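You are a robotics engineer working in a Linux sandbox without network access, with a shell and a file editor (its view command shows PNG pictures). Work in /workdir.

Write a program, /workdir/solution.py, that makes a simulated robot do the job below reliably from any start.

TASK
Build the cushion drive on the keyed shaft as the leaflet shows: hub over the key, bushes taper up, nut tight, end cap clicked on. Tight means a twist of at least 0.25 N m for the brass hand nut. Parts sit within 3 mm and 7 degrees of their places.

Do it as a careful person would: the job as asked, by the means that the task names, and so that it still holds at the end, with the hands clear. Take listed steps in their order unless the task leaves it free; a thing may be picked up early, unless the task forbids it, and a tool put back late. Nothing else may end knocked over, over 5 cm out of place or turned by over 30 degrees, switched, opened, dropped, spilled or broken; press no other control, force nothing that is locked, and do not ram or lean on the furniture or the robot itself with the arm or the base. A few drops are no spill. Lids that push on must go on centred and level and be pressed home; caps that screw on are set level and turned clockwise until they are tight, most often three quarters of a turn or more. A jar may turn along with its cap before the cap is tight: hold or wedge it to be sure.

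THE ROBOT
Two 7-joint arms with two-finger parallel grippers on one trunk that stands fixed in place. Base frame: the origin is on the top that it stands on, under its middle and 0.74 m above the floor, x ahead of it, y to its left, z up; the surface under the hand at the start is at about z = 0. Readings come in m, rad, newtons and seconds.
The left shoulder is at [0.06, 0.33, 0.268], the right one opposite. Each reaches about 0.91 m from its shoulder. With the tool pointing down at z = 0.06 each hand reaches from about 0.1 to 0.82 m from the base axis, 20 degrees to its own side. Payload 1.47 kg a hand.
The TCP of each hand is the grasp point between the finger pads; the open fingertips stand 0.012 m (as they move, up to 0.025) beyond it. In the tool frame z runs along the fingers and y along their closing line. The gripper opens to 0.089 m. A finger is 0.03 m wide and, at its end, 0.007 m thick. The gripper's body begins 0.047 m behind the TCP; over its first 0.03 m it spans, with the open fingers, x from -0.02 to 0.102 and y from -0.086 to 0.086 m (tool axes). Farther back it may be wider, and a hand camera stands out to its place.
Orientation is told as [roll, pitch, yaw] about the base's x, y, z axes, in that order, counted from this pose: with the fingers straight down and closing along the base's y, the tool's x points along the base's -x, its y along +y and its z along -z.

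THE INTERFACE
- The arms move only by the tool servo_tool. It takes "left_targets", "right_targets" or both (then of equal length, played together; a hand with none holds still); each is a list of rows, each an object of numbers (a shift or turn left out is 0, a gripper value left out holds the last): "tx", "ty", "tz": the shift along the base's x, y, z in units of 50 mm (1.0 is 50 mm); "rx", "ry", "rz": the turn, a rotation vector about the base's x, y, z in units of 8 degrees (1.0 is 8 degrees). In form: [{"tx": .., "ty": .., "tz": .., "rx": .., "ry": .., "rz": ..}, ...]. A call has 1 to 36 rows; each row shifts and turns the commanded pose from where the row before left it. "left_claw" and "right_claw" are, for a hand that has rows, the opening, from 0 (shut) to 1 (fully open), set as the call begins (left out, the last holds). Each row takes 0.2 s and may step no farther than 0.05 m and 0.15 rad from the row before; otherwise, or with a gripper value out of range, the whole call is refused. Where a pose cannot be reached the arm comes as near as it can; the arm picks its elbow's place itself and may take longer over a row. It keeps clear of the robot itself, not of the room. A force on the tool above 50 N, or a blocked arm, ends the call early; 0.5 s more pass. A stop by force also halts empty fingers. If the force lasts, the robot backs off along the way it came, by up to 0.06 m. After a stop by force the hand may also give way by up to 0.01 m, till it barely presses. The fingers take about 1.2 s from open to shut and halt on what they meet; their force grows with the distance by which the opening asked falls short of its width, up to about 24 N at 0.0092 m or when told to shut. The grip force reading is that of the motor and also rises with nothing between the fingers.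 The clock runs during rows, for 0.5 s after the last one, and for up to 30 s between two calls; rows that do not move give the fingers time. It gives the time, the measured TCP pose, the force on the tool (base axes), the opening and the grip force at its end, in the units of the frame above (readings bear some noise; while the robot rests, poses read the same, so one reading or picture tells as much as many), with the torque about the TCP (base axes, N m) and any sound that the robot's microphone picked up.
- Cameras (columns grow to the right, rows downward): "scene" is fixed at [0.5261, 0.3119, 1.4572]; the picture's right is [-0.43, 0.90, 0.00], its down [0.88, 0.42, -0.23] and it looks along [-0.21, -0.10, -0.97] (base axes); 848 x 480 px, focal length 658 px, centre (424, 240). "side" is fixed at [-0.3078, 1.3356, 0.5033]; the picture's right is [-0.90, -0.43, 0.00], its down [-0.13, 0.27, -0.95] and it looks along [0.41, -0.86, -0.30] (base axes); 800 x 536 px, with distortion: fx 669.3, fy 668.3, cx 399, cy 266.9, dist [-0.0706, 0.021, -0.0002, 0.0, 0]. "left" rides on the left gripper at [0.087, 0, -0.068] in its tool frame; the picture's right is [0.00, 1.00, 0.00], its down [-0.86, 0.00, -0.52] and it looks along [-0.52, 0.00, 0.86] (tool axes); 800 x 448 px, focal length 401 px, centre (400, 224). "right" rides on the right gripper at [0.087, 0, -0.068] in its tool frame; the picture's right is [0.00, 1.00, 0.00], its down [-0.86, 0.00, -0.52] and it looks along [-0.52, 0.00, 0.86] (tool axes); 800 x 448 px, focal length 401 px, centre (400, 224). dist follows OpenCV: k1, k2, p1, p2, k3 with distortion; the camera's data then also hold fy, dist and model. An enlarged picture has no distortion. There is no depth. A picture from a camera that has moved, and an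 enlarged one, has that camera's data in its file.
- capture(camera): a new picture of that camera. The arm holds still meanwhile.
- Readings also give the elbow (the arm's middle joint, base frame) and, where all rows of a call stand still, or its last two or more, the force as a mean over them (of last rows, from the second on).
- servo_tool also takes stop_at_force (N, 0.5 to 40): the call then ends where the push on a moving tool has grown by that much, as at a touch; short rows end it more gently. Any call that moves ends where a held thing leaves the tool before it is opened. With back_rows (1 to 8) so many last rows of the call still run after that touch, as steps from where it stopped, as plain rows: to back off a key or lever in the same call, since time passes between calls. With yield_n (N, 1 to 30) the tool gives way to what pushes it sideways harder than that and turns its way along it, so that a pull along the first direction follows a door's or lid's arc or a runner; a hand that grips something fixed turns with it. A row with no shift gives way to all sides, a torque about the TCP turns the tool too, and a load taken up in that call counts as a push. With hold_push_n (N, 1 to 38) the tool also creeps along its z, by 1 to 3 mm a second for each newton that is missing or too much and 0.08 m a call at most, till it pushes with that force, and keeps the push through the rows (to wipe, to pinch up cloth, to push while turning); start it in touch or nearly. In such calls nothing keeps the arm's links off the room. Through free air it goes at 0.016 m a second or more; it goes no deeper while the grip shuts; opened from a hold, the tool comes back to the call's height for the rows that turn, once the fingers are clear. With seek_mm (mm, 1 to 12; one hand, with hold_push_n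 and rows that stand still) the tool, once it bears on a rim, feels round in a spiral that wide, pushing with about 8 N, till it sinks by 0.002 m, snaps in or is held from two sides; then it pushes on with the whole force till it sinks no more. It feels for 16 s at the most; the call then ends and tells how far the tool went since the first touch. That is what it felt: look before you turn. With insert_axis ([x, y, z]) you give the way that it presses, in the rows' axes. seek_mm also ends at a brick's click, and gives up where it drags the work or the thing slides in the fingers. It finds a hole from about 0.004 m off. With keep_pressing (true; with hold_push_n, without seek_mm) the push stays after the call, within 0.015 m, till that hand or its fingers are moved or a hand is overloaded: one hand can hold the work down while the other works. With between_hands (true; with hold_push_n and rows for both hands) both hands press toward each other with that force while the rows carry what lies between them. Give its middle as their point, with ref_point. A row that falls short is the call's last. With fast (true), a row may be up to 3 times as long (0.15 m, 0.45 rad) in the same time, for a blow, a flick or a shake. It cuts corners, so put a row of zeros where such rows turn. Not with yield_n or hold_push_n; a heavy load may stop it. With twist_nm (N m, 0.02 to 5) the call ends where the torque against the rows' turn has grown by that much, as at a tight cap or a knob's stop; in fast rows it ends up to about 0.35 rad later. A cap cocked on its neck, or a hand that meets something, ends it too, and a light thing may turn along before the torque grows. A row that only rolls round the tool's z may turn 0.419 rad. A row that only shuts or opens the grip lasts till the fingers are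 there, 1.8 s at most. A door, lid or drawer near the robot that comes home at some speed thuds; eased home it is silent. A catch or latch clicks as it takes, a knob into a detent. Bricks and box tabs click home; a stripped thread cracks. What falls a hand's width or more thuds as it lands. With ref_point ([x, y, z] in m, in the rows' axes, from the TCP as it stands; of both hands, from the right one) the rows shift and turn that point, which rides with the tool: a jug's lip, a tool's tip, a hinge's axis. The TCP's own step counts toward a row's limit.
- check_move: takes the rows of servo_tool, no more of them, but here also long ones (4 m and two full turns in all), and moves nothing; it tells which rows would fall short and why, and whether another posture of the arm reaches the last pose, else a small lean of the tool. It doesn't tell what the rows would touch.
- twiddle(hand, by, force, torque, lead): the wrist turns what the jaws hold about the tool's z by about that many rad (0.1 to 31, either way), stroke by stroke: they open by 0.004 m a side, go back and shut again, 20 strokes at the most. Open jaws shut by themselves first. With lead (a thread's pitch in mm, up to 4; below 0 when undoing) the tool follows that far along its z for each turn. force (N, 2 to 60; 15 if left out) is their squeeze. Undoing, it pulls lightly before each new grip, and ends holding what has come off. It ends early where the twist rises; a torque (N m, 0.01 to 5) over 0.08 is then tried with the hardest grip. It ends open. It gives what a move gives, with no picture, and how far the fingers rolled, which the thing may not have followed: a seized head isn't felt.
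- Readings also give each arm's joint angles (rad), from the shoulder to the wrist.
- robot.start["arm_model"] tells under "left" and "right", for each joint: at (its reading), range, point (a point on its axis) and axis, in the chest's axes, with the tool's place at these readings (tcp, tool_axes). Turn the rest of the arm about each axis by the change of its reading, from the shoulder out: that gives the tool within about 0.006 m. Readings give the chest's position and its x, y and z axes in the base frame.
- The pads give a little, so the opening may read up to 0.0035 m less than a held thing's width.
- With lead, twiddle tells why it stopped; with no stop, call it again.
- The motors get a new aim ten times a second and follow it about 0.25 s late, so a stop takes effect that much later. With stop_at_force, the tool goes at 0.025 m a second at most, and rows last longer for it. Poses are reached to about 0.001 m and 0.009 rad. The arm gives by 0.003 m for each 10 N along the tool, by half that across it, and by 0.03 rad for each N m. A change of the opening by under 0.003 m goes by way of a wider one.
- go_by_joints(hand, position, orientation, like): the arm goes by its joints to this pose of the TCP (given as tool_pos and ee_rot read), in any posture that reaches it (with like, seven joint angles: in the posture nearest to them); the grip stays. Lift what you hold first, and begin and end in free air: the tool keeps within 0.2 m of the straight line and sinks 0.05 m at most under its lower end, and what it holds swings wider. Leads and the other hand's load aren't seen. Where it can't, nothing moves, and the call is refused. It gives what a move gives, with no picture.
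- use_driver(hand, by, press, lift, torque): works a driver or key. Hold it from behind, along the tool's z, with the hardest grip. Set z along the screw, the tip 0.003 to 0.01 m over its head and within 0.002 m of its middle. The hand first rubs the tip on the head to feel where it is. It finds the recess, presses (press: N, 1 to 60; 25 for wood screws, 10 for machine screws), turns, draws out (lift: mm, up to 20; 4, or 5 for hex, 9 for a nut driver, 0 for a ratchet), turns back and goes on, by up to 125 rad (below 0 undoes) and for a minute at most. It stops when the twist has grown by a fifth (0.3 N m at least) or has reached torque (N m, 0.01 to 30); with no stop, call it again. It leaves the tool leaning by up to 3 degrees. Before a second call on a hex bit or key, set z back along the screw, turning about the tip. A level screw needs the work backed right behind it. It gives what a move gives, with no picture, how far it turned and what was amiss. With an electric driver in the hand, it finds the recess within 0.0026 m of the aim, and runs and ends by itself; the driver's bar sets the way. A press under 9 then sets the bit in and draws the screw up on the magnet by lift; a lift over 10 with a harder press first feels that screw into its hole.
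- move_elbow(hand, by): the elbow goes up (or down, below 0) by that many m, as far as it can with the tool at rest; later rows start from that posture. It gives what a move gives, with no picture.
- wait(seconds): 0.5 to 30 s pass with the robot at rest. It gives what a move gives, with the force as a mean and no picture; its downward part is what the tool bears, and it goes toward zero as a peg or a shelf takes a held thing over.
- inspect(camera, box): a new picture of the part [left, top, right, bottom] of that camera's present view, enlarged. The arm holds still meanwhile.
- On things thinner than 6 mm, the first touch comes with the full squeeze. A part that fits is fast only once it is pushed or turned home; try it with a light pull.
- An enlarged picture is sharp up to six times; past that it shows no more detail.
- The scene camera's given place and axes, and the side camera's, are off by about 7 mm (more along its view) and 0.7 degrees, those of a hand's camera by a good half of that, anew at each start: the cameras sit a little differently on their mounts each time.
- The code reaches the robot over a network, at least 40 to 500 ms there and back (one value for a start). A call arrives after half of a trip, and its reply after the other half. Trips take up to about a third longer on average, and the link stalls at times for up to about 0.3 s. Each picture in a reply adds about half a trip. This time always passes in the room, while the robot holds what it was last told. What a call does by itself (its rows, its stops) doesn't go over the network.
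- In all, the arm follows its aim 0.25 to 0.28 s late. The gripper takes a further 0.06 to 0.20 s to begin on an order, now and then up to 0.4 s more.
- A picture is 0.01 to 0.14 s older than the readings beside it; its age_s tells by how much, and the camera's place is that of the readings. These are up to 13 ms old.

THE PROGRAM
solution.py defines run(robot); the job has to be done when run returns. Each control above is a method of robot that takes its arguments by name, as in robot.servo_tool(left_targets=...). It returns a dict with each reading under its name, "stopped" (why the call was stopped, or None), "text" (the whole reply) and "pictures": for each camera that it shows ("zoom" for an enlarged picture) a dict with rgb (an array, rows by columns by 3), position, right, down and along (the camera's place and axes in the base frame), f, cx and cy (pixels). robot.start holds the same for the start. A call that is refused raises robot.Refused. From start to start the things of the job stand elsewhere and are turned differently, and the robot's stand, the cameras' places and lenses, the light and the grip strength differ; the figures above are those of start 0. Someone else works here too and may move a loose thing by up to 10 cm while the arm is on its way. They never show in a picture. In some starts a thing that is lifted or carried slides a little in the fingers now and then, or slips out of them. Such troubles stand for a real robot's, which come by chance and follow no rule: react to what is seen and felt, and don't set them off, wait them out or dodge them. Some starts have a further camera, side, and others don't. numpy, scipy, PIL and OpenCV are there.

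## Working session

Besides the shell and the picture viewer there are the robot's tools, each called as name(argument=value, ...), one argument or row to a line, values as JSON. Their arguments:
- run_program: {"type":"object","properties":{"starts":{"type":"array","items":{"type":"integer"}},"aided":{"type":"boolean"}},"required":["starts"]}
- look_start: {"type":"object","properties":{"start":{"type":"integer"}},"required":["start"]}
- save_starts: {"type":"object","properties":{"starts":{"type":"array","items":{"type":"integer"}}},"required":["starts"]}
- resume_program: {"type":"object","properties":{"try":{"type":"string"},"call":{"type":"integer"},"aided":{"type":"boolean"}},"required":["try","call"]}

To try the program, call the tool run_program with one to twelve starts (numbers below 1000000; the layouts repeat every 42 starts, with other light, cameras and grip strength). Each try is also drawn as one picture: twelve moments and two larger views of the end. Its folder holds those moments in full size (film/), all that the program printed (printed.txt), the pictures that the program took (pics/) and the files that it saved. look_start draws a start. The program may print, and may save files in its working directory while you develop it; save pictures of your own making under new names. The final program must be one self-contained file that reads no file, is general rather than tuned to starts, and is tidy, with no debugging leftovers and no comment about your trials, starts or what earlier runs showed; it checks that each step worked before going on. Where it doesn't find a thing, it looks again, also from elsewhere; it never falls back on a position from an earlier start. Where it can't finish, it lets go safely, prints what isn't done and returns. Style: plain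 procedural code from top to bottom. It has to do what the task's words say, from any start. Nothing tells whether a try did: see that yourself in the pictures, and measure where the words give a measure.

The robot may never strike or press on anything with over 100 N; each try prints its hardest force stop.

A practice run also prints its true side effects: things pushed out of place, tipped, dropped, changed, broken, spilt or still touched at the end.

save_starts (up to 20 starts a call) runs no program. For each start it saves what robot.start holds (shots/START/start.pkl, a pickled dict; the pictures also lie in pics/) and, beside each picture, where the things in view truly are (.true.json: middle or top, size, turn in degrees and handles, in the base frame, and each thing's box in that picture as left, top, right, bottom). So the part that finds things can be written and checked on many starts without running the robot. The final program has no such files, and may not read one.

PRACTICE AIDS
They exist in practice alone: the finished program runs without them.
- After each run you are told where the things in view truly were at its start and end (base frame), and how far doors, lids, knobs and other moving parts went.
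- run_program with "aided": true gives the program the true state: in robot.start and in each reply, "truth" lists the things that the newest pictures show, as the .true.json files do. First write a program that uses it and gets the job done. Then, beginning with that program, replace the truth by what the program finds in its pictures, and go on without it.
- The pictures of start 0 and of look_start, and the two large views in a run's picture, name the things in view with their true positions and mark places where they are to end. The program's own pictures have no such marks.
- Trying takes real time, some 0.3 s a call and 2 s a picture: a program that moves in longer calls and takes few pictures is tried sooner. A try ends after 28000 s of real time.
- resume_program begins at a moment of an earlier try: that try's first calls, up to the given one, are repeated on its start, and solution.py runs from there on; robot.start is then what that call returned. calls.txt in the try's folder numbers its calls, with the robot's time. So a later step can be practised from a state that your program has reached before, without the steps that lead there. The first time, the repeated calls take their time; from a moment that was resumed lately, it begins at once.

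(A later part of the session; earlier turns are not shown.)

```bash
cd /workdir/dev; cat src/10_shapes.py src/40_arm.py
```

```text
"""Build the cushion drive: hub, pins, bushes, sleeve, pulley, washer, spacer, nut and cap."""
import re

import cv2
import numpy as np
from scipy import ndimage
from scipy.optimize import least_squares
from scipy.spatial.transform import Rotation

MM = 0.001
UP = np.array([0.0, 0.0, 1.0])

# ---------------------------------------------------------------- shapes

# Outlines of the turned parts: (radius, height) in mm, up the outside and down the bore.
OUTLINE = {
    "shaft": [(0, 16), (20, 16), (20, 26.3), (10, 26.3), (10, 95), (8.5, 96.5), (4.6, 96.5), (4.6, 125.5),
              (3.9, 126), (3.9, 128.4), (0, 128.4)],
    "hub": [(10.3, 0), (52.8, 0), (52.8, 7.8), (17, 8), (17, 45.9), (16.4, 46.5), (11.3, 46.5), (10.3, 45.4)],
    "pin": [(0, 0), (3.7, 0), (4.9, 1.2), (4.9, 7.4), (9, 7.4), (9, 11.2), (6, 11.4), (6, 34.3), (4.8, 35.5),
            (0, 35.5)],
    "bush": [(7, 0.1), (11, 0.1), (11, 17), (9, 21), (6.8, 21), (6.3, 20.5), (6.3, 0.9)],
    "sleeve": [(17.3, 0.3), (26, 0.3), (26, 4), (21, 4), (21, 37.2), (20.4, 37.8), (18.2, 37.8), (17.3, 37)],
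    "pulley": [(23.5, 0), (64.6, 0), (65.6, 1.2), (65.6, 3.5), (58.5, 9.7), (65.6, 16), (65.6, 18), (26.9, 18),
               (26.9, 32), (26, 33), (21.3, 32.8), (21.3, 2.2)],
    "washer": [(11.6, 0), (26, 0), (26, 7.4), (25.4, 8), (11.3, 8), (10.3, 7), (10.3, 1.3)],
    "spacer": [(12.5, 0), (14.6, 0), (15.9, 1.4), (15.9, 16.5), (15.4, 17), (11.2, 17), (10.3, 16), (10.3, 2.8)],
    "nut": [(5.9, 0), (13.6, 0), (14, 4.2), (19.8, 4.2), (19.8, 16.4), (5.7, 16.4), (5.1, 15.8), (5.1, 0.8)],
    "cap": [(5.8, 0), (9.5, 0), (9.5, 13.5), (5.6, 16.7), (0, 16.7), (0, 12), (5.1, 12), (5.1, 0.8)],
    "stand": [(0, 0), (64, 0), (64, 12), (47, 14), (47, 140), (58, 160), (58, 320), (0, 320)],
    "post": [(0, 0), (50, 0), (50, 45), (40, 45), (40, 95), (0, 95)],
    "pole": [(0, 0), (18, 0), (18, 500), (0, 500)],
}
HEIGHT = {kind: max(z for _, z in line) * MM for kind, line in OUTLINE.items()}
RADIUS = {kind: max(r for r, _ in line) * MM for kind, line in OUTLINE.items()}
EITHER_WAY = ("washer", "spacer")
# The six holes of hub and pulley: radius, chamfer and height of their face, in mm.
HOLES = {"hub": (5.2, 0.6, 8), "pulley": (11.7, 0.1, 18)}
HOLE_CIRCLE = 0.042
HOLE_ANGLES = np.radians(np.arange(30, 360, 60))
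# In the leaflet's order: the height of each part's foot when it is home, and where it first has to fit.
SEAT = {"hub": 0.0277, "pin": 0.0283, "bush": 0.0395, "sleeve": 0.0357, "pulley": 0.0397, "washer": 0.0742,
        "spacer": 0.0822, "nut": 0.108, "cap": 0.120}
ENTRY = {"hub": 0.0965, "pin": 0.0357, "bush": 0.0638, "sleeve": 0.0742, "pulley": 0.0735, "washer": 0.0965,
         "spacer": 0.0965, "nut": 0.1284, "cap": 0.1284}
# Fixtures are boxes (low corner, high corner) in their own frames; the wall's frame is at the shaft.
BOXES = {
    "shaft": np.array([[-65, -75, 0], [65, 75, 16]]) * MM,
    "rack": np.array([[-18, -148.5, 0], [18, 148.5, 14.5]]) * MM,
    "leaflet": np.array([[0, -210, 5], [150, 210, 302]]) * MM,
    "stand": np.array([[-100, -35, 0], [0, 35, 55]]) * MM,
    "post": np.array([[-135, -32, 82], [64, 32, 112]]) * MM,
    "wall": np.array([[460, -1500, 0], [800, 1500, 1500]]) * MM,
}
SCREWS = np.array([[x, y, 17] for x in (-53, 53) for y in (-63, 63)]) * MM
CELL, RIM = 0.25, 75
# The gripper's palm, body, control box, camera, camera stalk and wrist, in the tool frame.
BODY = np.array([[[-20, -48, -77], [20, 48, -47]], [[-36, -50, -170], [36, 50, -77]],
                 [[-58, -20, -116], [-30, 20, -80]], [[74, -14, -96], [108, 14, -60]],
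                 [[36, -8, -125], [80, 8, -88]], [[-48, -48, -300], [48, 48, -170]]]) * MM


def unit(vector):
    return vector / (np.linalg.norm(vector, axis=-1, keepdims=True) + 1e-12)


def turn(vector):
    return Rotation.from_rotvec(vector).as_matrix()


def turn_between(first, second):
    return Rotation.from_matrix(second @ np.swapaxes(first, -1, -2)).as_rotvec()


def wrap(angle, period=2 * np.pi):
    return (angle + period / 2) % period - period / 2


def level(angle):
    return np.stack([np.cos(angle), np.sin(angle), 0 * np.asarray(angle)], -1)


def heading(vector):
    return np.arctan2(vector[..., 1], vector[..., 0])


def make_thing(kind, place, axes=np.eye(3)):
    """A thing's frame lies in the middle of its foot, with z along its axis."""
    return {"kind": kind, "p": np.array(place, float), "R": axes}


def middle(thing):
    return thing["p"] + thing["R"][:, 2] * HEIGHT[thing["kind"]] / 2


def flipped(thing):
    """A part end for end."""
    return {**thing, "p": 2 * middle(thing) - thing["p"], "R": thing["R"] * [1, -1, -1]}


def tilt_of(thing):
    return np.arccos(np.clip(thing["R"][2, 2], -1, 1))


def corners(low, high):
    return np.stack(np.meshgrid(*np.column_stack([low, high])), -1).reshape(-1, 3)


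def distance_table(kind):
    """Signed distance to a part's outline over (height, radius)."""
    line = np.array(OUTLINE[kind], float)
    line[line[:, 0] == 0, 0] = -2
    size = ((line.max(0) + [RIM, 2 * RIM]) / CELL).astype(int)
    solid = np.zeros(size[::-1], np.uint8)
    cv2.fillPoly(solid, [np.round((line + [0, RIM]) / CELL).astype(np.int32)], 1)
    return (ndimage.distance_transform_edt(1 - solid) - ndimage.distance_transform_edt(solid) + solid) * CELL * MM


DISTANCE = {kind: distance_table(kind) for kind in OUTLINE}


def box_distance(points, low, high):
    out = np.maximum(low - points, points - high)
    return np.linalg.norm(np.maximum(out, 0), axis=-1) + np.minimum(out.max(-1), 0)


def distance_to(thing, points):
    """Signed distance from points to a thing."""
    kind = thing["kind"]
    local = (points - thing["p"]) @ thing["R"]
    if kind not in OUTLINE:
        return box_distance(local, *BOXES[kind])
    table = DISTANCE[kind]
    radius = np.hypot(local[..., 0], local[..., 1])
    row = np.clip((local[..., 2] / MM + RIM) / CELL + 0.5, 0, table.shape[0] - 1).astype(int)
    column = np.minimum(radius / MM / CELL + 0.5, table.shape[1] - 1).astype(int)
    distance = table[row, column]
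    if kind in HOLES:
        angle = wrap(heading(local) - HOLE_ANGLES[0], np.pi / 3)
        off = np.hypot(radius * np.cos(angle) - HOLE_CIRCLE, radius * np.sin(angle))
        distance = np.maximum(distance, (HOLES[kind][0] + HOLES[kind][1] / 2) * MM - off)
    if kind in BOXES:
        distance = np.minimum(distance, box_distance(local, *BOXES[kind]))
    return distance


def ring(radius, height, centre=(0, 0, 0)):
    """Points and tangents of a level circle, sizes in mm."""
    angle = np.linspace(0, 2 * np.pi, int(np.clip(radius * 4, 20, 72)), endpoint=False)
    return np.hstack([(level(angle) * radius + UP * height) * MM + centre, level(angle + np.pi / 2)])


def stroke(start, end, count):
    """Points and tangents of a straight edge."""
    start, end = np.array(start, float), np.array(end, float)
    points = start + (np.arange(count)[:, None] + 0.5) / count * (end - start)
    return np.hstack([points, np.tile(unit(end - start), (count, 1))])


def frame_edges(ends, count):
    return [stroke(ends[i - 1], ends[i], count) for i in range(len(ends))]


def fixed_edges(kind):
    """The creases of a thing, as points and tangents in its own frame."""
    edges = [ring(r, z) for r, z in OUTLINE.get(kind, []) if r > 0]
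    if kind in HOLES:
        radius, chamfer, face = HOLES[kind]
        for centre in level(HOLE_ANGLES) * HOLE_CIRCLE:
            edges += [ring(radius + chamfer, face, centre), ring(radius, face - chamfer, centre)]
    if kind in BOXES:
        (x0, y0, z0), (x1, y1, z1) = BOXES[kind]
        if kind == "leaflet":
            edges += frame_edges([(x0, y0, z0), (x0, y1, z0), (x0, y1, z1), (x0, y0, z1)], 60)
        else:
            edges += frame_edges([(x0, y0, z1), (x1, y0, z1), (x1, y1, z1), (x0, y1, z1)], 30)
    if kind == "shaft":
        edges += [ring(r, 0, screw) for screw in SCREWS for r in (2.3, 4.3)]
    return np.vstack(edges)


EDGES = {kind: fixed_edges(kind) for kind in {**OUTLINE, **BOXES}}


def outline_edges(thing, eye):
    """Creases and silhouette lines of a thing as seen from a point, in the base frame."""
    seen_from = (eye - thing["p"]) @ thing["R"]
    away, bearing = np.hypot(*seen_from[:2]), heading(seen_from)
    edges = [EDGES[thing["kind"]]]
    line = np.array(OUTLINE.get(thing["kind"], [(0, 0)])) * MM
    for (r0, z0), (r1, z1) in zip(line[:-1], line[1:]):
        if z1 - z0 > 3 * MM:
            cosine = (r0 + (r1 - r0) / (z1 - z0) * (seen_from[2] - z0)) / (away + 1e-9)
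            if abs(cosine) < 0.9:
                for side in level(bearing + np.array([-1, 1]) * np.arccos(cosine)):
                    count = int(min((z1 - z0) / (1.2 * MM), 24))
                    edges.append(stroke(side * r0 + UP * z0, side * r1 + UP * z1, count))
    edges = np.vstack(edges)
    return edges[:, :3] @ thing["R"].T + thing["p"], edges[:, 3:] @ thing["R"].T


def tip_reach(width):
    """How far the fingertips stand beyond the TCP at this opening."""
    return -0.030 + np.sqrt(0.055 ** 2 - (width / 2 - 0.009) ** 2)


def finger_boxes(width):
    """Pads, finger backs and links as boxes in the tool frame."""
    half, tip = width / 2, tip_reach(width)
    boxes = np.array([[[-0.015, half, tip - 0.045], [0.015, half + 0.007, tip]],
                      [[-0.012, half + 0.005, tip - 0.06], [0.012, half + 0.014, tip - 0.012]],
                      [[-0.015, half + 0.004, tip - 0.075], [0.015, half + 0.024, tip - 0.042]],
                      [[-0.008, half + 0.01, tip - 0.095], [0.008, half / 1.25 + 0.051, tip - 0.06]]])
    return np.vstack([boxes, np.sort(boxes * [1, -1, 1], axis=1)])



# ---------------------------------------------------------------- moving

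DOWN, AT_ZERO = np.diag([1.0, -1.0, -1.0]), np.diag([-1.0, 1.0, -1.0])
CAMERA = np.array([0.087, 0.0, -0.068])
OPEN, SAFE_HEIGHT = 0.089, 0.21
# How far the arm gives for each newton, along the tool's axes.
GIVE = np.array([0.00015, 0.00015, 0.0003])
# The steps in which a way by the joints is checked.
JOINT_STEP = np.array([0.05] * 6 + [0.13])
# The arms keep their hands this far from the axis of their own stand and of the other one.
STAND_ROOM, OTHER_ROOM = 0.086, 0.21
OTHER = {"left": "right", "right": "left"}
OUTWARD = {"left": 1, "right": -1}


def call(name, **arguments):
    """Use one of the robot's controls and keep its readings; a held part goes along with its hand."""
    reply = getattr(STATE["robot"], name)(**arguments)
    if "left_tool_pos" in reply:
        before = {hand: tool_pose(hand) for hand in SHOULDER}
        STATE["reading"] = reply
        for hand, part in STATE["held"].items():
            part.update(carried(part, before[hand], tool_pose(hand)))
    for sound in re.findall("snap|pop", str(reply.get("heard"))):
        STATE["snapped"] = sound == "snap" and STATE["step"] == "cap"
    return reply


def carried(part, before, after):
    """Where a held part is after the tool has gone from one pose to another."""
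    rotation = after[1] @ before[1].T
    return {**part, "p": after[0] + rotation @ (part["p"] - before[0]), "R": rotation @ part["R"]}


def reading(hand, name):
    return np.array(STATE["reading"][f"{hand}_{name}"])


def tool_pose(hand):
    return reading(hand, "tool_pos"), Rotation.from_euler("xyz", reading(hand, "ee_rot")).as_matrix() @ AT_ZERO


def tool_axes(yaw, pitch=0.0):
    """Fingers down, the camera's side toward a heading, pitched about the closing line."""
    return turn(UP * yaw) @ turn([0, pitch, 0]) @ DOWN


def raised(pose, by=0.0, least=0.0):
    place = pose[0] + UP * by
    return place + UP * max(least - place[2], 0), pose[1]


def backed(pose, by):
    return pose[0] - pose[1][:, 2] * by, pose[1]


def look(camera):
    """A picture from a camera, once the arms have come to rest."""
    call("wait", seconds=0.5)
    picture, hand = call("capture", camera=camera)["pictures"][camera], "right" if camera == "right" else "left"
    return make_view(picture, camera, tool_pose(hand), reading(hand, "width"))


def forward(hand, joints):
    """Tool places and axes, joint points and joint axes for rows of joint angles."""
    model, chest = STATE["robot"].start["arm_model"][hand], np.array(STATE["reading"]["chest position"])
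    rotation, shift, points, axes = np.tile(np.eye(3), (len(joints), 1, 1)), chest, [], []
    for angle, point, axis in zip((joints - model["at"]).T, np.array(model["point"]), unit(np.array(model["axis"]))):
        points.append(rotation @ point + shift)
        axes.append(rotation @ axis)
        rotation = rotation @ turn(angle[:, None] * axis)
        shift = points[-1] - rotation @ point
    return (rotation @ model["tcp"] + shift, rotation @ np.array(model["tool_axes"]).T,
            np.stack(points, 1), np.stack(axes, 1))


def inverse(hand, places, axes, near=None):
    """Elbow-up joint angles for rows of tool poses, and how far each stays inside the joints' ranges."""
    low, high = np.array(STATE["robot"].start["arm_model"][hand]["range"]).T
    joints = np.tile([0, -0.2, 0, 1.4, 0, 1.6, 0] if near is None else near, (len(places), 1))
    if near is None:
        senses = np.sign(forward(hand, joints[:1])[3][0, :, 2])
        bearing = heading(places - 0.27 * axes[:, :, 2] - SHOULDER[hand])
        joints[:, 0] = senses[0] * bearing
        joints[:, 6] = senses[6] * wrap(heading(np.cross(UP, axes[:, :, 1])) - bearing)
    ease = np.array([1, 1, 0.3, 1, 1, 1, 1])
    for _ in range(25):
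        now, now_axes, points, spins = forward(hand, joints)
        error = np.hstack([places - now, 0.3 * turn_between(now_axes, axes)])
        if abs(error).max() < 1e-4:
            break
        slopes = np.concatenate([np.cross(spins, now[:, None] - points), 0.3 * spins], 2) * ease[:, None]
        damped = slopes.transpose(0, 2, 1) @ slopes + 1e-3 * np.eye(6)
        step = (slopes @ np.linalg.solve(damped, error[..., None]))[..., 0] * ease
        step /= np.maximum(abs(step).max(1, keepdims=True) / 0.4, 1)
        joints = np.clip(joints + step, low - 0.2, high + 0.2)
    room = np.minimum(joints - low, high - joints).min(1)
    return joints, np.where(abs(error).max(1) < 0.001, room, -1.0)


def joints_for(hand, pose, near=None):
    joints, room = inverse(hand, pose[0][None], pose[1][None], near)
    return joints[0] if room[0] > (0 if near is None else -1) else None


def box_points(low, high, spacing):
    """Points on the faces of a box."""
    ticks = [np.linspace(a, b, 1 + int(np.ceil((b - a) / spacing))) for a, b in zip(low, high)]
    points = np.stack(np.meshgrid(*ticks), -1).reshape(-1, 3)
    return points[box_distance(points, low, high) > -1e-9]


def finger_points(width):
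    return np.vstack([box_points(*box, spacing * MM) for box, spacing in zip(finger_boxes(width), (5, 7, 10, 12) * 2)])


BODY_POINTS = np.vstack([box_points(*box, spacing * MM) for box, spacing in zip(BODY, (10, 25, 14, 14, 16, 34))])


def hand_points(*widths):
    """Points on the hand in the tool frame, with the fingers at each of these openings."""
    return np.vstack([BODY_POINTS] + [finger_points(width) for width in widths])


def bounds(thing):
    """The low and the high corner of a box round a thing, in the base frame."""
    kind = thing["kind"]
    ends = [corners(*BOXES[kind])] if kind in BOXES else []
    if kind in OUTLINE:
        ends.append(corners([-RADIUS[kind], -RADIUS[kind], 0], [RADIUS[kind], RADIUS[kind], HEIGHT[kind]]))
    ends = np.vstack(ends) @ thing["R"].T + thing["p"]
    return ends.min(0), ends.max(0)


def clearance(points, places, axes, things):
    """For rows of tool poses: the least distance of points on the tool from the things and the bench top."""
    points = points @ axes.transpose(0, 2, 1) + places[:, None]
    gap = points[..., 2].min(1) + 0.002
    points = points.reshape(-1, 3)
    for thing in things:
        low, high = bounds(thing)
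        near = np.nonzero(np.all((points > low - 0.03) & (points < high + 0.03), axis=1))[0]
        np.minimum.at(gap, near * len(gap) // len(points), distance_to(thing, points[near]))
    return gap


def settle(hand, goal, exact=True):
    """Note where the arm is now aimed; tells whether it got to the goal without a stop."""
    place, axes = tool_pose(hand)
    arrived = (np.linalg.norm(place - goal[0]) < 0.008 and np.linalg.norm(turn_between(axes, goal[1])) < 0.035
               and not STATE["reading"]["stopped"])
    force = reading(hand, "force")
    give = axes @ (GIVE * (force @ axes)) * (np.linalg.norm(force) > 4)
    STATE["aim"][hand] = goal if arrived and exact else (place - give, axes)
    return arrived


def rows_through(hand, poses, speed):
    """Rows of the servo that lead straight from pose to pose."""
    (place, axes), rows = STATE["aim"][hand], []
    for goal, goal_axes in poses:
        shift, spin = goal - place, turn_between(axes, goal_axes)
        count = int(np.ceil(max(np.linalg.norm(shift) / (0.2 * speed), np.linalg.norm(spin) / 0.14, 1)))
        row = np.r_[shift / 0.05, np.degrees(spin) / 8] / count
        rows += [dict(zip(("tx", "ty", "tz", "rx", "ry", "rz"), row.tolist()))] * count
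        place, axes = goal, goal_axes
    return rows


def within_reach(hand, pose):
    """Whether the arm would get from here to a pose, give or take a little."""
    text = call("check_move", **{hand + "_targets": rows_through(hand, [pose], 0.2)})["text"]
    return all(float(metres) < 0.0025 for metres in re.findall(r"short by ([\d.]+) m", text))


def move(hand, poses, speed=0.2, width=None, **options):
    """Move the tool straight from pose to pose; tells whether it got to the last."""
    rows = rows_through(hand, poses, speed)
    if width is not None:
        options[hand + "_claw"] = float(min(width / OPEN, 1))
    for first in range(0, len(rows), 36):
        if call("servo_tool", **{hand + "_targets": rows[first:first + 36]}, **options)["stopped"]:
            break
    return settle(hand, poses[-1], "hold_push_n" not in options)


def ease_to(hand, goal, tolerance, point=0 * UP):
    """Go gently to a pose, aiming off till a point of the tool is in place; tells whether nothing was in the way."""
    aim = goal
    for _ in range(4):
        if not move(hand, [aim], stop_at_force=7):
            return False
        place, axes = tool_pose(hand)
        miss = goal[0] - place + (goal[1] - axes) @ point
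        if np.linalg.norm(miss * [1, 1, 0.5]) < tolerance:
            break
        aim = (aim[0] + miss, aim[1])
    return True


def set_fingers(hand, width):
    move(hand, [STATE["aim"][hand]], width=width)
    return reading(hand, "width")


def swing(hand, *stations):
    """The tool's places and axes on the straight way through sets of joint angles."""
    legs = [np.linspace(first, last, 2 + int((abs(last - first) / JOINT_STEP).max()))[1:]
            for first, last in zip(stations, stations[1:])]
    return forward(hand, np.vstack([stations[0], *legs]))[:2]


def ways_to(hand, goal, height, detours):
    """Ways by the joints from over here to over a goal: the straight one and, if asked, some by a point aside."""
    first = joints_for(hand, raised(tool_pose(hand), least=height), reading(hand, "joint angles"))
    last = joints_for(hand, raised(goal, least=height))
    if first is None or last is None:
        return []
    points = []
    if detours:
        place, axes = forward(hand, (first + last)[None] / 2)[:2]
        shifts = np.repeat(grid(0.18, 0.06), 3, 0)
        turns = turn(np.resize([0, 1.1, -1.1], (len(shifts), 1)) * UP)
        points, room = inverse(hand, place + shifts, turns @ axes, (first + last) / 2)
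        points = points[(room > 0.1) & (points[:, 3] < 2.8)]
    return [swing(hand, first, last)] + [swing(hand, first, point, last) for point in points]


def way_length(way):
    """How long a way is. Turning and height count too, and what leads over the drive counts many times."""
    places, axes = way
    steps = np.linalg.norm(np.diff(places[:, :2], axis=0), axis=1)
    for shaft in known("shaft"):
        away = np.linalg.norm(((places[1:] + places[:-1]) / 2 - shaft["p"])[:, :2], axis=1)
        steps *= 1 + 8 * ramp(away, 0.08, 0.04)
    turning = np.linalg.norm(turn_between(axes[:-1], axes[1:]), axis=1).sum()
    return steps.sum() + 0.08 * turning + 0.3 * places[:, 2].min()


def keeps_clear(way, points, things, margin):
    """Whether a way keeps a margin from the things or, near its ends, most of the room that there is."""
    places, axes = way
    gaps = clearance(points, places[[0, -1]], axes[[0, -1]], things)
    near_ends = gaps - 0.3 * abs(gaps) + 0.1 * np.linalg.norm(places[:, None] - places[[0, -1]], axis=2)
    least = np.minimum(near_ends.min(1), margin)
    return all(np.all(clearance(points[::step], places, axes, things) >= least) for step in (9, 1))


def find_way(hand, goal, heights, points, things, margin, detours):
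    """The poses of the shortest clear way from over here to over a goal; None where there is none."""
    ways = (way for height in heights for way in ways_to(hand, goal, height, detours))
    for way in sorted(ways, key=way_length) if detours else ways:
        if keeps_clear(way, points, things, margin):
            return list(zip(*way))
    return None


def wrist_height(axes):
    """The height of the TCP at which the arm's wrist, which hangs low on a leaning tool, passes over the shaft."""
    return HEIGHT["shaft"] + 0.065 + 0.247 * axes[..., 2, 2] + 0.076 * np.hypot(axes[..., 0, 2], axes[..., 1, 2])


def lowered(way, points, things, margin):
    """A way let down toward the bench wherever nothing stands under it."""
    places, axes = map(np.array, zip(*way))
    heights, free = places[:, 2].copy(), np.r_[False, np.ones(len(way) - 2, bool), False]
    for drop in np.arange(0.01, 0.2, 0.01):
        sunk = places - UP * drop
        free &= (clearance(points, sunk, axes, things) > margin) & (clearance(points, sunk, axes, []) > 0.04)
        free &= sunk[:, 2] > wrist_height(axes)
        heights[free] = sunk[free, 2]
    heights = ndimage.maximum_filter1d(heights, 3)
    heights = (heights - 0.03 * abs(np.subtract.outer(*[np.arange(len(way))] * 2))).max(1)
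    return list(zip(places * [1, 1, 0] + UP * np.minimum(heights, places[:, 2])[:, None], axes))


def go_by_joints(hand, way):
    """Swing to the end of a way by the joints; where the robot refuses that, the servo follows the way."""
    place, axes = way[-1]
    angles = Rotation.from_matrix(axes @ AT_ZERO).as_euler("xyz")
    joints = inverse(hand, place[None], axes[None])[0][0]
    try:
        call("go_by_joints", hand=hand, position=place.tolist(), orientation=angles.tolist(), like=joints.tolist())
    except STATE["robot"].Refused:
        return move(hand, way)
    return settle(hand, way[-1], exact=False)


def travel(hand, pose, width=OPEN):
    """Bring an empty hand to a pose, over all that stands on the bench; the other hand makes way."""
    points, things = hand_points(width), STATE["things"]
    if (clearance(points, pose[0][None], pose[1][None], things)[0] < 0
            or np.linalg.norm((pose[0] + pose[1] @ CAMERA / 2 - SHOULDER[OTHER[hand]])[:2]) < OTHER_ROOM
            or any(np.linalg.norm(pose[0] - place) < 0.05 for place in STATE["barred"][hand])):
        return False
    search = hand, pose, np.arange(SAFE_HEIGHT, 0.4, 0.02), points, things, 0.03
    straight = find_way(*search, detours=False)
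    way = straight or find_way(*search, detours=True)
    if not way:
        return False
    if STATE["parked"][OTHER[hand]] is False:
        park(OTHER[hand])
    STATE["parked"][hand] = False
    if way[0][0][2] > reading(hand, "tool_pos")[2] + 0.005:
        move(hand, way[:1])
    if not (go_by_joints if straight else move)(hand, way):
        stopped = STATE["reading"]["stopped"]
        if stopped and "other arm" not in stopped:
            STATE["barred"][hand].append(pose[0])
        return False
    if way[-1][0][2] > pose[0][2] + 0.001 or abs(reading(hand, "width") - width) > 0.004:
        return move(hand, [pose], width=width)
    return True


def park(hand):
    """Swing an arm out to its own side, as far as there is room."""
    STATE["parked"][OTHER[hand]], other = True, STATE["parked"][OTHER[hand]]
    bearings = OUTWARD[hand] * np.radians([90, 60, 30, 0, -30])
    arrived = any(travel(hand, (SHOULDER[hand] + level(bearing) * distance + UP * 0.42, tool_axes(bearing)))
                  for bearing, distance in zip(bearings, (0.44, 0.3, 0.25, 0.24, 0.24)))
    STATE["parked"].update({hand: arrived, OTHER[hand]: other})
    return arrived
```

```bash
cd /workdir/dev; cat src/50_plan.py src/60_job.py
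```

```text
# ---------------------------------------------------------------- planning

# The face by which a part is held: its radius and its lowest and highest point, in mm.
FACE = {"hub": (17, 33, 46), "pin": (6, 12, 34.3), "bush": (11, 1, 17), "sleeve": (21, 26, 37),
        "pulley": (26.9, 23.5, 32), "washer": (26, 0.5, 7.5), "spacer": (15.9, 2, 16.5), "nut": (19.6, 4.2, 16.4),
        "cap": (9.5, 1, 13.5)}
# The turn after which a part fits its place again; parts not named fit at any turn.
PERIOD = {"hub": 360, "pulley": 60}
YAWS = np.arange(0, 360, 15)
YAW_TURNS = turn(np.radians(YAWS)[:, None] * UP)
STEEPEST = np.radians(62)
# A squat part that has to be turned over is let go this far over the bench, to make room for the fingers.
DROP = 0.005
SIGHT_LINE = np.linspace(CAMERA, [0.025, 0, -0.005], 12)


def nearer_hand(point):
    return "left" if point[1] > 0 else "right"


def grip_width(part):
    return HEIGHT[part["kind"]] if part.get("endwise") else 2 * FACE[part["kind"]][0] * MM


def holds_of(kind):
    """For each pitch of the tool against a part: the tool's axes, its places in the part's frame and their costs."""
    if kind not in STATE["holds"]:
        radius, low, high = np.array(FACE[kind]) * MM
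        line = np.linspace(low, high, 50)[:, None] * UP
        tip, fingers = tip_reach(2 * radius), hand_points(2 * radius + 0.003)
        fingers = fingers[(fingers[:, 1] >= 0) & (fingers[:, 2] > -0.07)]
        tips = grid(0.024, 0.0015, [[0.55, 0, 0], UP]) + UP * (low + high) / 2
        STATE["holds"][kind] = []
        for pitch in np.radians(np.arange(-180, 180, 10)):
            axes = tool_axes(0, pitch)
            local, places = (line - tips[:, None]) @ axes, tips - axes[:, 2] * tip
            touch = (abs(local[..., 0]) < 0.014) & (local[..., 2] < -0.0005) & (local[..., 2] > -0.03)
            length = touch.mean(1) * (high - low)
            enough = min(0.014, high - low)
            fits = length > 0.3 * enough
            fits[fits] = distance_to(make_thing(kind, [0, 0, 0]), fingers @ axes.T + places[fits, None]).min(1) > 0.0011
            costs = 4 * np.maximum(1 - length / enough, 0) ** 2 + length / 0.1 + abs(tips[:, 0]) / 0.02
            STATE["holds"][kind].append((axes, places[fits], costs[fits]))
    return STATE["holds"][kind]


def squared_up(part):
    """A round part with its frame turned so that y lies level."""
    axis = part["R"][:, 2]
    if part["kind"] in PERIOD:
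        return part
    if abs(axis[2]) > 0.9999:
        axis = part["p"] - SHOULDER[nearer_hand(part["p"])]
    return {**part, "R": turn(UP * heading(axis)) @ turn([0, tilt_of(part), 0])}


def likely_holds(part, seat, coaxial):
    """A few holds at each pitch that keep the fingers off the ground at both ends: (least cost, cost, place, axes)."""
    holds, pad = [], corners(*finger_boxes(grip_width(part))[0])
    for axes, places, costs in holds_of(part["kind"]):
        pads, leans, room = pad @ axes.T + places[:, None], [], 1.0
        for thing in (part, seat):
            ups = thing["R"][2] @ YAW_TURNS
            up = ups[(ups @ axes[:, 2]).argmin()]
            leans.append(np.arccos(np.clip(-up @ axes[:, 2], -1, 1)))
            lowest = (EDGES[part["kind"]][:, :3] @ up).min()
            under = np.clip(thing["p"][2] + lowest - floor_at(middle(thing), STATE["things"]), 0, DROP)
            room = np.minimum(room, (pads @ up).min(1) - lowest + under)
        fits = (room > 0.0012) & ((abs(places[:, 0]) < 1e-4) & (axes[2, 2] < -0.999) | (not coaxial))
        if max(leans) < STEEPEST and fits.any():
            costs = np.where(fits, costs + np.maximum(1 - room / 0.004, 0), np.inf)
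            choices = {(costs + places @ (axes[:, 2] * shallow)).argmin()
                       for shallow in (0, 130, [400, 0, 0], [1500, 0, 0], 500 * UP)}
            holds += [(costs[i] + sum(leans), costs[i], places[i], axes) for i in choices]
    return sorted(holds, key=lambda hold: hold[0])


def end_holds(part):
    """Holds across the two ends of a lying part, deep ones and shallow ones, in the same form."""
    holds, line = [], np.array(OUTLINE[part["kind"]]) * MM
    face = min(line[abs(line[:, 1] - end) < 0.5 * MM, 0].max() for end in (0, HEIGHT[part["kind"]]))
    for extra, depth in ((0, min(RADIUS[part["kind"]] - 0.004, 0.008)), (1.5, 0.001), (3, 0.003 - face)):
        for aside in np.arange(-0.012, 0.013, 0.003):
            for yaw in np.radians([90, 82, 98, -90, -82, -98]):
                axes = tool_axes(heading(part["R"][:, 2]) + yaw)
                place = middle(part) + axes @ [aside, 0, depth - tip_reach(grip_width(part))]
                cost = abs(aside) / 0.02 + 3 * abs(np.cos(yaw)) + extra
                holds.append((cost, cost, (place - part["p"]) @ part["R"], part["R"].T @ axes))
    return sorted(holds, key=lambda hold: hold[0])


def rate_poses(parts, hold, widths, things, wanted):
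    """The tool's poses round parts for one hold, with a cost that is endless where the hand doesn't fit."""
    frames = np.vstack([part["R"] @ YAW_TURNS for part in parts])
    places = frames @ hold[0] + np.repeat([part["p"] for part in parts], len(YAWS), 0)
    axes = frames @ hold[1]
    lean = np.arccos(np.clip(-axes[:, 2, 2], -1, 1))
    gaps = np.where((lean < STEEPEST) & (abs(axes[:, 2, 1]) < 0.1), 1.0, 0.0)
    opened = hand_points(widths[-1])
    for foot in SHOULDER.values():
        if np.linalg.norm(parts[0]["p"] - foot) < 0.25:
            away = np.linalg.norm((opened @ axes.transpose(0, 2, 1) + places[:, None] - foot)[..., :2], axis=2)
            gaps *= away.min(1) > STAND_ROOM
    for points, back in ((finger_points(widths[-1]), 0), (hand_points(*widths), 0), (opened, 0.03)):
        fits = gaps > 0.001
        if fits.any():
            gaps[fits] = np.minimum(gaps[fits], clearance(points - UP * back, places[fits], axes[fits], things))
    hidden = clearance(SIGHT_LINE, places, axes, known("shaft")) < 0.012
    return places, axes, np.where(gaps > 0.001, lean + hidden + 2 * np.maximum(1 - gaps / wanted, 0) ** 2, np.inf)


def rate_reach(hand, places, axes, costs, banned):
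    """Add how hard the poses are for an arm to reach; gives the wrist's angles too."""
    costs, wrist = costs.copy(), np.zeros(len(costs))
    for bad_hand, (place, bad_axes) in banned:
        if bad_hand == hand:
            costs[(np.linalg.norm(places - place, axis=1) < 0.03) & (np.sum(axes * bad_axes, (1, 2)) > 2.9)] = np.inf
    reach = np.linalg.norm((places - 0.27 * axes[:, :, 2] - SHOULDER[hand])[:, :2], axis=1)
    fits = np.isfinite(costs) & (reach > 0.13) & (reach < 0.68)
    costs[~fits] = np.inf
    if fits.any():
        places, axes, reach = places[fits], axes[fits], reach[fits]
        joints, room = inverse(hand, places, axes)
        (points, spins), pole = forward(hand, joints)[2:], known("pole")[0]
        links = np.linspace(points[:, 3], points[:, 4], 10)
        from_pole = np.linalg.norm(((links - pole["p"]) @ pole["R"])[..., :2], axis=2).min(0)
        links = np.vstack([links, np.linspace(points[:, 5], points[:, 6], 6)[:4]])
        housing = np.vstack([links[-4:], [points[:, 5] + side * spins[:, 5] for side in (-0.04, 0.04)]])
        swept = np.vstack([links, housing, housing - 0.07 * axes[:, :, 2]])
        from_things = np.min([swept[..., 2]] + [distance_to(thing, swept) for thing in STATE["things"]
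                                                if thing["kind"] not in ("stand", "post", "pole")], axis=(0, 1))
        links = np.vstack([links, np.linspace(points[:, 5], places, 6), [places + axes @ CAMERA / 2]])
        from_other = np.linalg.norm((links - SHOULDER[OTHER[hand]])[..., :2], axis=2).min(0)
        clear = (from_pole > 0.11) & (from_other > OTHER_ROOM) & (from_things > 0.065) & (room > 0.02)
        costs[fits] += (np.where(clear, 0, np.inf)
                        + 0.04 / np.maximum(room, 0.02) + 0.3 * abs(joints[:, 4]) + abs(reach - 0.3) / 2
                        + 10 * np.maximum(0.2 - reach, 0) + 4 * np.maximum(reach - 0.5, 0)
                        + 10 * np.maximum(0.26 - from_other, 0))
        wrist[fits] = joints[:, 6]
    return costs, wrist


def plan_transfer(part, seats, banned=(), coaxial=False):
    """Choose hand, pose and opening for taking a part to one of the seats; None where there is no way."""
    width, others, part = grip_width(part), all_but(part), squared_up(part)
    matched = np.tile((YAWS[:, None] - YAWS) % PERIOD.get(part["kind"], 15) == 0, len(seats))
    openings = [(0, [width, width + 0.014]), (0.6, [width, width + 0.007]), (0.8, np.linspace(width, OPEN, 7))]
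    best = {"cost": np.inf}
    for least, hold_cost, *hold in end_holds(part) if part.get("endwise") else likely_holds(part, seats[0], coaxial):
        if 1.3 * least + 0.4 > best["cost"]:
            break
        puts, put_costs = None, {}
        for extra, widths in openings:
            if least + extra + 0.4 > best["cost"]:
                break
            picks = rate_poses([part], hold, widths, others, 0.007)
            for hand in SHOULDER:
                pick_cost, pick_wrist = rate_reach(hand, *picks, banned)
                if hold_cost + extra + pick_cost.min() >= best["cost"]:
                    continue
                puts = puts or rate_poses(seats, hold, [width, width + 0.006], others, 0.004)
                put_cost, put_wrist = put_costs[hand] = put_costs.get(hand) or rate_reach(hand, *puts, banned)
                costs = np.where(matched, pick_cost[:, None] + put_cost, np.inf) + hold_cost + extra
                costs += 0.15 * abs(pick_wrist[:, None] - put_wrist) + 0.3 * STATE["parked"][hand]
                i, j = np.unravel_index(costs.argmin(), costs.shape)
                if costs[i, j] < best["cost"]:
                    best = {"cost": costs[i, j], "hand": hand, "opening": widths[-1], "seats": seats,
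                            "pick": (picks[0][i], picks[1][i])}
    return best if "hand" in best else None


def plan_put(hand, part, seats, banned):
    """The best seat for the part in a hand and the tool's pose there; None where there is none."""
    (place, axes), width, frame = tool_pose(hand), grip_width(part), part["R"]
    if part["kind"] not in PERIOD and not part.get("endwise"):
        frame = frame @ turn(UP * (heading(axes[:, 1] @ frame) + np.pi / 2))
    hold = (place - part["p"]) @ frame, frame.T @ axes
    nearly = [{**seat, "p": seat["p"] + UP * 0.002} for seat in seats]
    puts = rate_poses(nearly, hold, [width, width + 0.006], all_but(part), 0.004)
    costs, wrist = rate_reach(hand, *puts, banned)
    costs += np.where(np.tile(YAWS % PERIOD.get(part["kind"], 15), len(seats)), np.inf, 0)
    best = (costs + 0.15 * abs(wrist - reading(hand, "joint angles")[6])).argmin()
    return (seats[best // len(YAWS)], (puts[0][best], puts[1][best])) if np.isfinite(costs[best]) else None


def resting_places(part, tilt):
    """Roomy places on the bench, within easy reach of one arm or both, for setting a part down at a tilt."""
    spots = grid(0.52, 0.02) + [0.3, 0, 0]
    spots = spots[abs(spots[:, 0] - 0.32) < 0.17]
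    room = np.min([distance_to(thing, spots + UP * 0.01) for thing in all_but(part)], axis=0)
    worth = np.minimum(room, 0.09) - 0.03 * np.linalg.norm(spots - part["p"], axis=1)
    awkward = [np.maximum(abs(np.linalg.norm(spots - foot, axis=1) - 0.39) - 0.08, 0) for foot in SHOULDER.values()]
    drop = DROP * (part["kind"] != "pin" and abs(tilt - tilt_of(part)) > 0.5)
    yaws = np.radians(np.arange(0, 360, 45 if 0 < tilt < np.pi or part["kind"] == "hub" else 360))
    return [{**resting(part["kind"], spots[best], tilt, yaw, drop), "drop": drop} for yaw in yaws
            for best in {(worth - penalty).argmax() for penalty in (*awkward, sum(awkward))}]


def landed(place):
    return {**place, "p": place["p"] - UP * place.get("drop", 0)}


def resting_tilts(kind):
    """Upright, lying and upside down."""
    return 0, np.radians(97 if kind == "pin" else 90), np.pi


def plan_onward(part, banned=(), stages=1):
    """A plan to the drive; with more stages, else to set the part down upright, or else lying."""
    plan = plan_transfer(part, seats_for(part["kind"]), banned, part["kind"] == "nut")
    for tilt in resting_tilts(part["kind"])[:stages - 1]:
        plan = plan or plan_transfer(part, resting_places(part, tilt), banned)
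    return plan


def plan_by_bench(part, stages, banned):
    """A plan to set a part down at one of the places from which it is easiest to take onward."""
    places = resting_places(part, resting_tilts(part["kind"])[stages - 1])
    if not plan_transfer(part, places, banned):
        return None
    things, STATE["things"] = STATE["things"], all_but(part)
    plans = [plan_onward(landed(place), banned, stages) for place in places]
    STATE["things"], costs = things, np.array([plan["cost"] if plan else np.inf for plan in plans])
    plan = None
    for limit in (costs.min() + 0.8, np.inf):
        good = [place for place, cost in zip(places, costs) if cost < limit]
        plan = plan or (plan_transfer(part, good, banned) if good else None)
    return plan


# ---------------------------------------------------------------- surveying

COUNT = {"pulley": 1, "hub": 1, "washer": 1, "sleeve": 1, "cap": 1, "nut": 1, "spacer": 1, "bush": 6, "pin": 6}
# Camera places for seeing the whole bench: bearing from the shoulder, distance, height and pitch.
SURVEY = [(100, 0.40, 0.38, -10), (55, 0.50, 0.40, -20), (30, 0.38, 0.37, 0), (20, 0.52, 0.42, -25),
          (-20, 0.52, 0.42, -25), (-50, 0.40, 0.38, -10), (-85, 0.34, 0.38, 0)]
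# Camera places round a point, wide and close: side, pitch and distance.
ROUND_ABOUT = [(100, 0, 0.29), (0, -10, 0.31), (-100, 0, 0.29)]
CLOSE_BY = [(90, 0, 0.24), (-90, 0, 0.24)]
PLATE_YAWS = np.radians(np.arange(-90, 90, 6))


def known(kind, seated=None):
    return [thing for thing in STATE["things"]
            if thing["kind"] == kind and seated in (None, thing.get("seated", False))]


def all_but(part):
    return [thing for thing in STATE["things"] if thing is not part]


def seats_for(kind):
    """The free places of the drive for a kind of part."""
    shaft = known("shaft")[0]
    spots, yaw = [shaft["p"]], heading(shaft["R"][:, 0]) * (kind == "hub")
    if kind == "pin":
        spots = [hub["p"] + hub["R"] @ spot for hub in known("hub", True) for spot in level(HOLE_ANGLES) * HOLE_CIRCLE]
    elif kind == "bush":
        spots = [pin["p"] for pin in known("pin", True)]
    elif kind == "pulley":
        bearings = np.array([heading(bush["p"] - shaft["p"]) for bush in known("bush", True)])
        yaw = np.angle(np.exp(6j * (bearings - HOLE_ANGLES[0])).sum()) / 6
    return [{**make_thing(kind, spot * [1, 1, 0] + UP * SEAT[kind], turn(UP * yaw)), "seated": True} for spot in spots
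            if all(np.linalg.norm((spot - part["p"])[:2]) > 0.015 for part in known(kind, True))]


def survey(hand):
    """Pictures of an arm's half of the bench, each time from somewhat other places."""
    views, offset = [], [0, 12, -10][STATE["surveys"].count(hand) % 3]
    STATE["surveys"].append(hand)
    for bearing, distance, height, pitch in SURVEY:
        bearing = OUTWARD[hand] * np.radians(bearing + offset)
        axes = tool_axes(bearing, np.radians(pitch))
        place = SHOULDER[hand] + UP * height - axes @ CAMERA
        if any(travel(hand, (place + level(bearing) * distance * share, axes)) for share in (1, 0.8, 0.6)):
            views.append(look(hand))
    return views


def look_at(hand, point, stations):
    """Pictures of a point from stations: side counted from the arm's bearing, pitch and distance."""
    views = []
    for side, pitch, distance in stations:
        axes = tool_axes(heading(point - SHOULDER[hand]) + np.radians(side), np.radians(pitch))
        if travel(hand, (point - axes @ (CAMERA + distance * unit(np.array([-0.37, 0, 0.93]))), axes)):
            views.append(look(hand))
    return views


def note_wall(shaft):
    """The plate lies square on the bench, and the room's wall stands behind it."""
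    wall = make_thing("wall", shaft["p"], turn(UP * wrap(heading(shaft["R"][:, 0]), np.pi)))
    STATE["things"] = [thing for thing in STATE["things"] if thing["kind"] != "wall"] + [wall]


def find_wall():
    """Before an arm swings out, look for the plate; if need be the hands tip back under their wrists for it."""
    for _ in range(3):
        found = [find_fixture([look(camera)], "shaft", PLATE_YAWS) for camera in STATE["mount"]]
        found = [shaft for shaft in found if shaft and shaft["merit"] > 0.15]
        if found:
            return note_wall(max(found, key=lambda shaft: shaft["merit"]))
        for hand in SHOULDER:
            place, axes = tool_pose(hand)
            tipped = turn([0, 0.2, 0]) @ axes
            move(hand, [(place + 0.27 * (tipped - axes)[:, 2], tipped)])


def find_shaft():
    """Survey the bench till the shaft is found; gives the pictures."""
    views = []
    for _ in range(3):
        views += survey("right") + survey("left")
        shaft = find_fixture(views, "shaft", PLATE_YAWS)
        if shaft:
            STATE["things"].append(shaft)
            note_wall(shaft)
            return views
    raise RuntimeError("the shaft was not found")


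def measure_camera(hand, views):
    """Measure a camera's mount on the shaft's plate; adds its pictures to the views and gives the shaft's pose."""
    shaft = known("shaft")[0]
    for side in (100, 60, 140):
        views += look_at(hand, shaft["p"] + UP * 0.017, [(-side, 0, 0.28), (100 - side, -20, 0.29), (side, 0, 0.28)])
        own = [view for view in views if view["hand"] == hand]
        measured = measure_mount(hand, views_of(own, shaft["p"], 12), shaft)
        if measured:
            return measured
    raise RuntimeError(f"the {hand} camera could not be measured on the plate")


def study_bench():
    """Find the fixtures, measure both cameras' mounts, then find the parts."""
    find_wall()
    views, shaft, square = find_shaft(), known("shaft")[0], heading(known("wall")[0]["R"][:, 0])
    others = [find_fixture(views, "rack", np.radians(np.arange(-90, 90, 3))),
              find_fixture(views, "leaflet", square + np.radians(np.arange(-30, 30, 3)), np.radians(30))]
    others = [thing for thing in others if thing]
    STATE["things"] += others
    left, right = measure_camera("left", views), measure_camera("right", views)
    shaft.update(left, p=(left["p"] + right["p"]) / 2)
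    shaft.update(face_the_key(views_of(views, shaft["p"], 6), shaft))
    for thing in others:
        thing.update(refine(views, thing, ON_BENCH, widths=(4, 3, 2, 1.5)))
    for kind, count in COUNT.items():
        STATE["things"] += best_parts(fit_on_bench(views, kind, count, STATE["things"]), STATE["things"])[:count]
    for hub in known("hub"):
        hub.update(face_the_key(views_of(views, hub["p"]), hub))


def misses(part):
    """How often a part was looked or reached for in vain at this place."""
    return sum(np.linalg.norm(middle(part) - place) < 0.008 for place in STATE["misses"])


def likeliest(parts):
    """The best of several sightings with its worth, which each miss at that place lessens."""
    return max([(part["merit"] * 0.8 ** misses(part), part) for part in parts], key=lambda pair: pair[0],
               default=(0.0, None))


def sightings_on_things(views, kind, near):
    """Poses of a part that has come to rest on the things near a place, or on its own seat."""
    things = STATE["things"]
    carriers = [thing for thing in things if thing["kind"] in ("shaft", "rack", *HOLES)
                and distance_to(thing, near * [1, 1, 0]) < 0.1 and tilt_of(thing) < 0.1]
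    parts = best_parts([pose for carrier in carriers for pose in fit_perched(views, kind, carrier, things)], things)
    if kind == STATE["step"] and any(carrier["kind"] == "shaft" for carrier in carriers):
        nearest = views_of(views, known("shaft")[0]["p"] + UP * 0.05, 3)
        parts += [fit_on_seat(nearest, seat, things) for seat in seats_for(kind)]
    return [part for part in parts if part["merit"] > 0.25]


def find_again(kind, near):
    """Look for a missing part: round the place where it was last, round the drive, then over the whole bench."""
    hand, things, views, parts = nearer_hand(near), STATE["things"], [], []
    for place, enough in ((near, 0.34), (known("shaft")[0]["p"], 0.3), (hand, 0.3), (OTHER[hand], 0.0)):
        close = not isinstance(place, str)
        taken = look_at(hand, place * [1, 1, 0] + UP * 0.02, ROUND_ABOUT) if close else survey(place)
        views += [search_view(view, kind, things) for view in taken]
        if not views:
            continue
        parts += best_parts(fit_on_bench(views, kind, COUNT[kind] - len(known(kind)), things), things)
        if close and likeliest(parts)[0] < 0.5:
            parts += sightings_on_things(views, kind, place)
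        worth, part = likeliest(parts)
        if worth > enough:
            things.append(face_the_key(views_of(views, part["p"]), part) if kind == "hub" else part)
            return


def lose(part):
    """A part is not where it was thought to be: forget it and look for it."""
    STATE["things"] = all_but(part)
    STATE["misses"].append(middle(part))
    find_again(part["kind"], part["p"])
```

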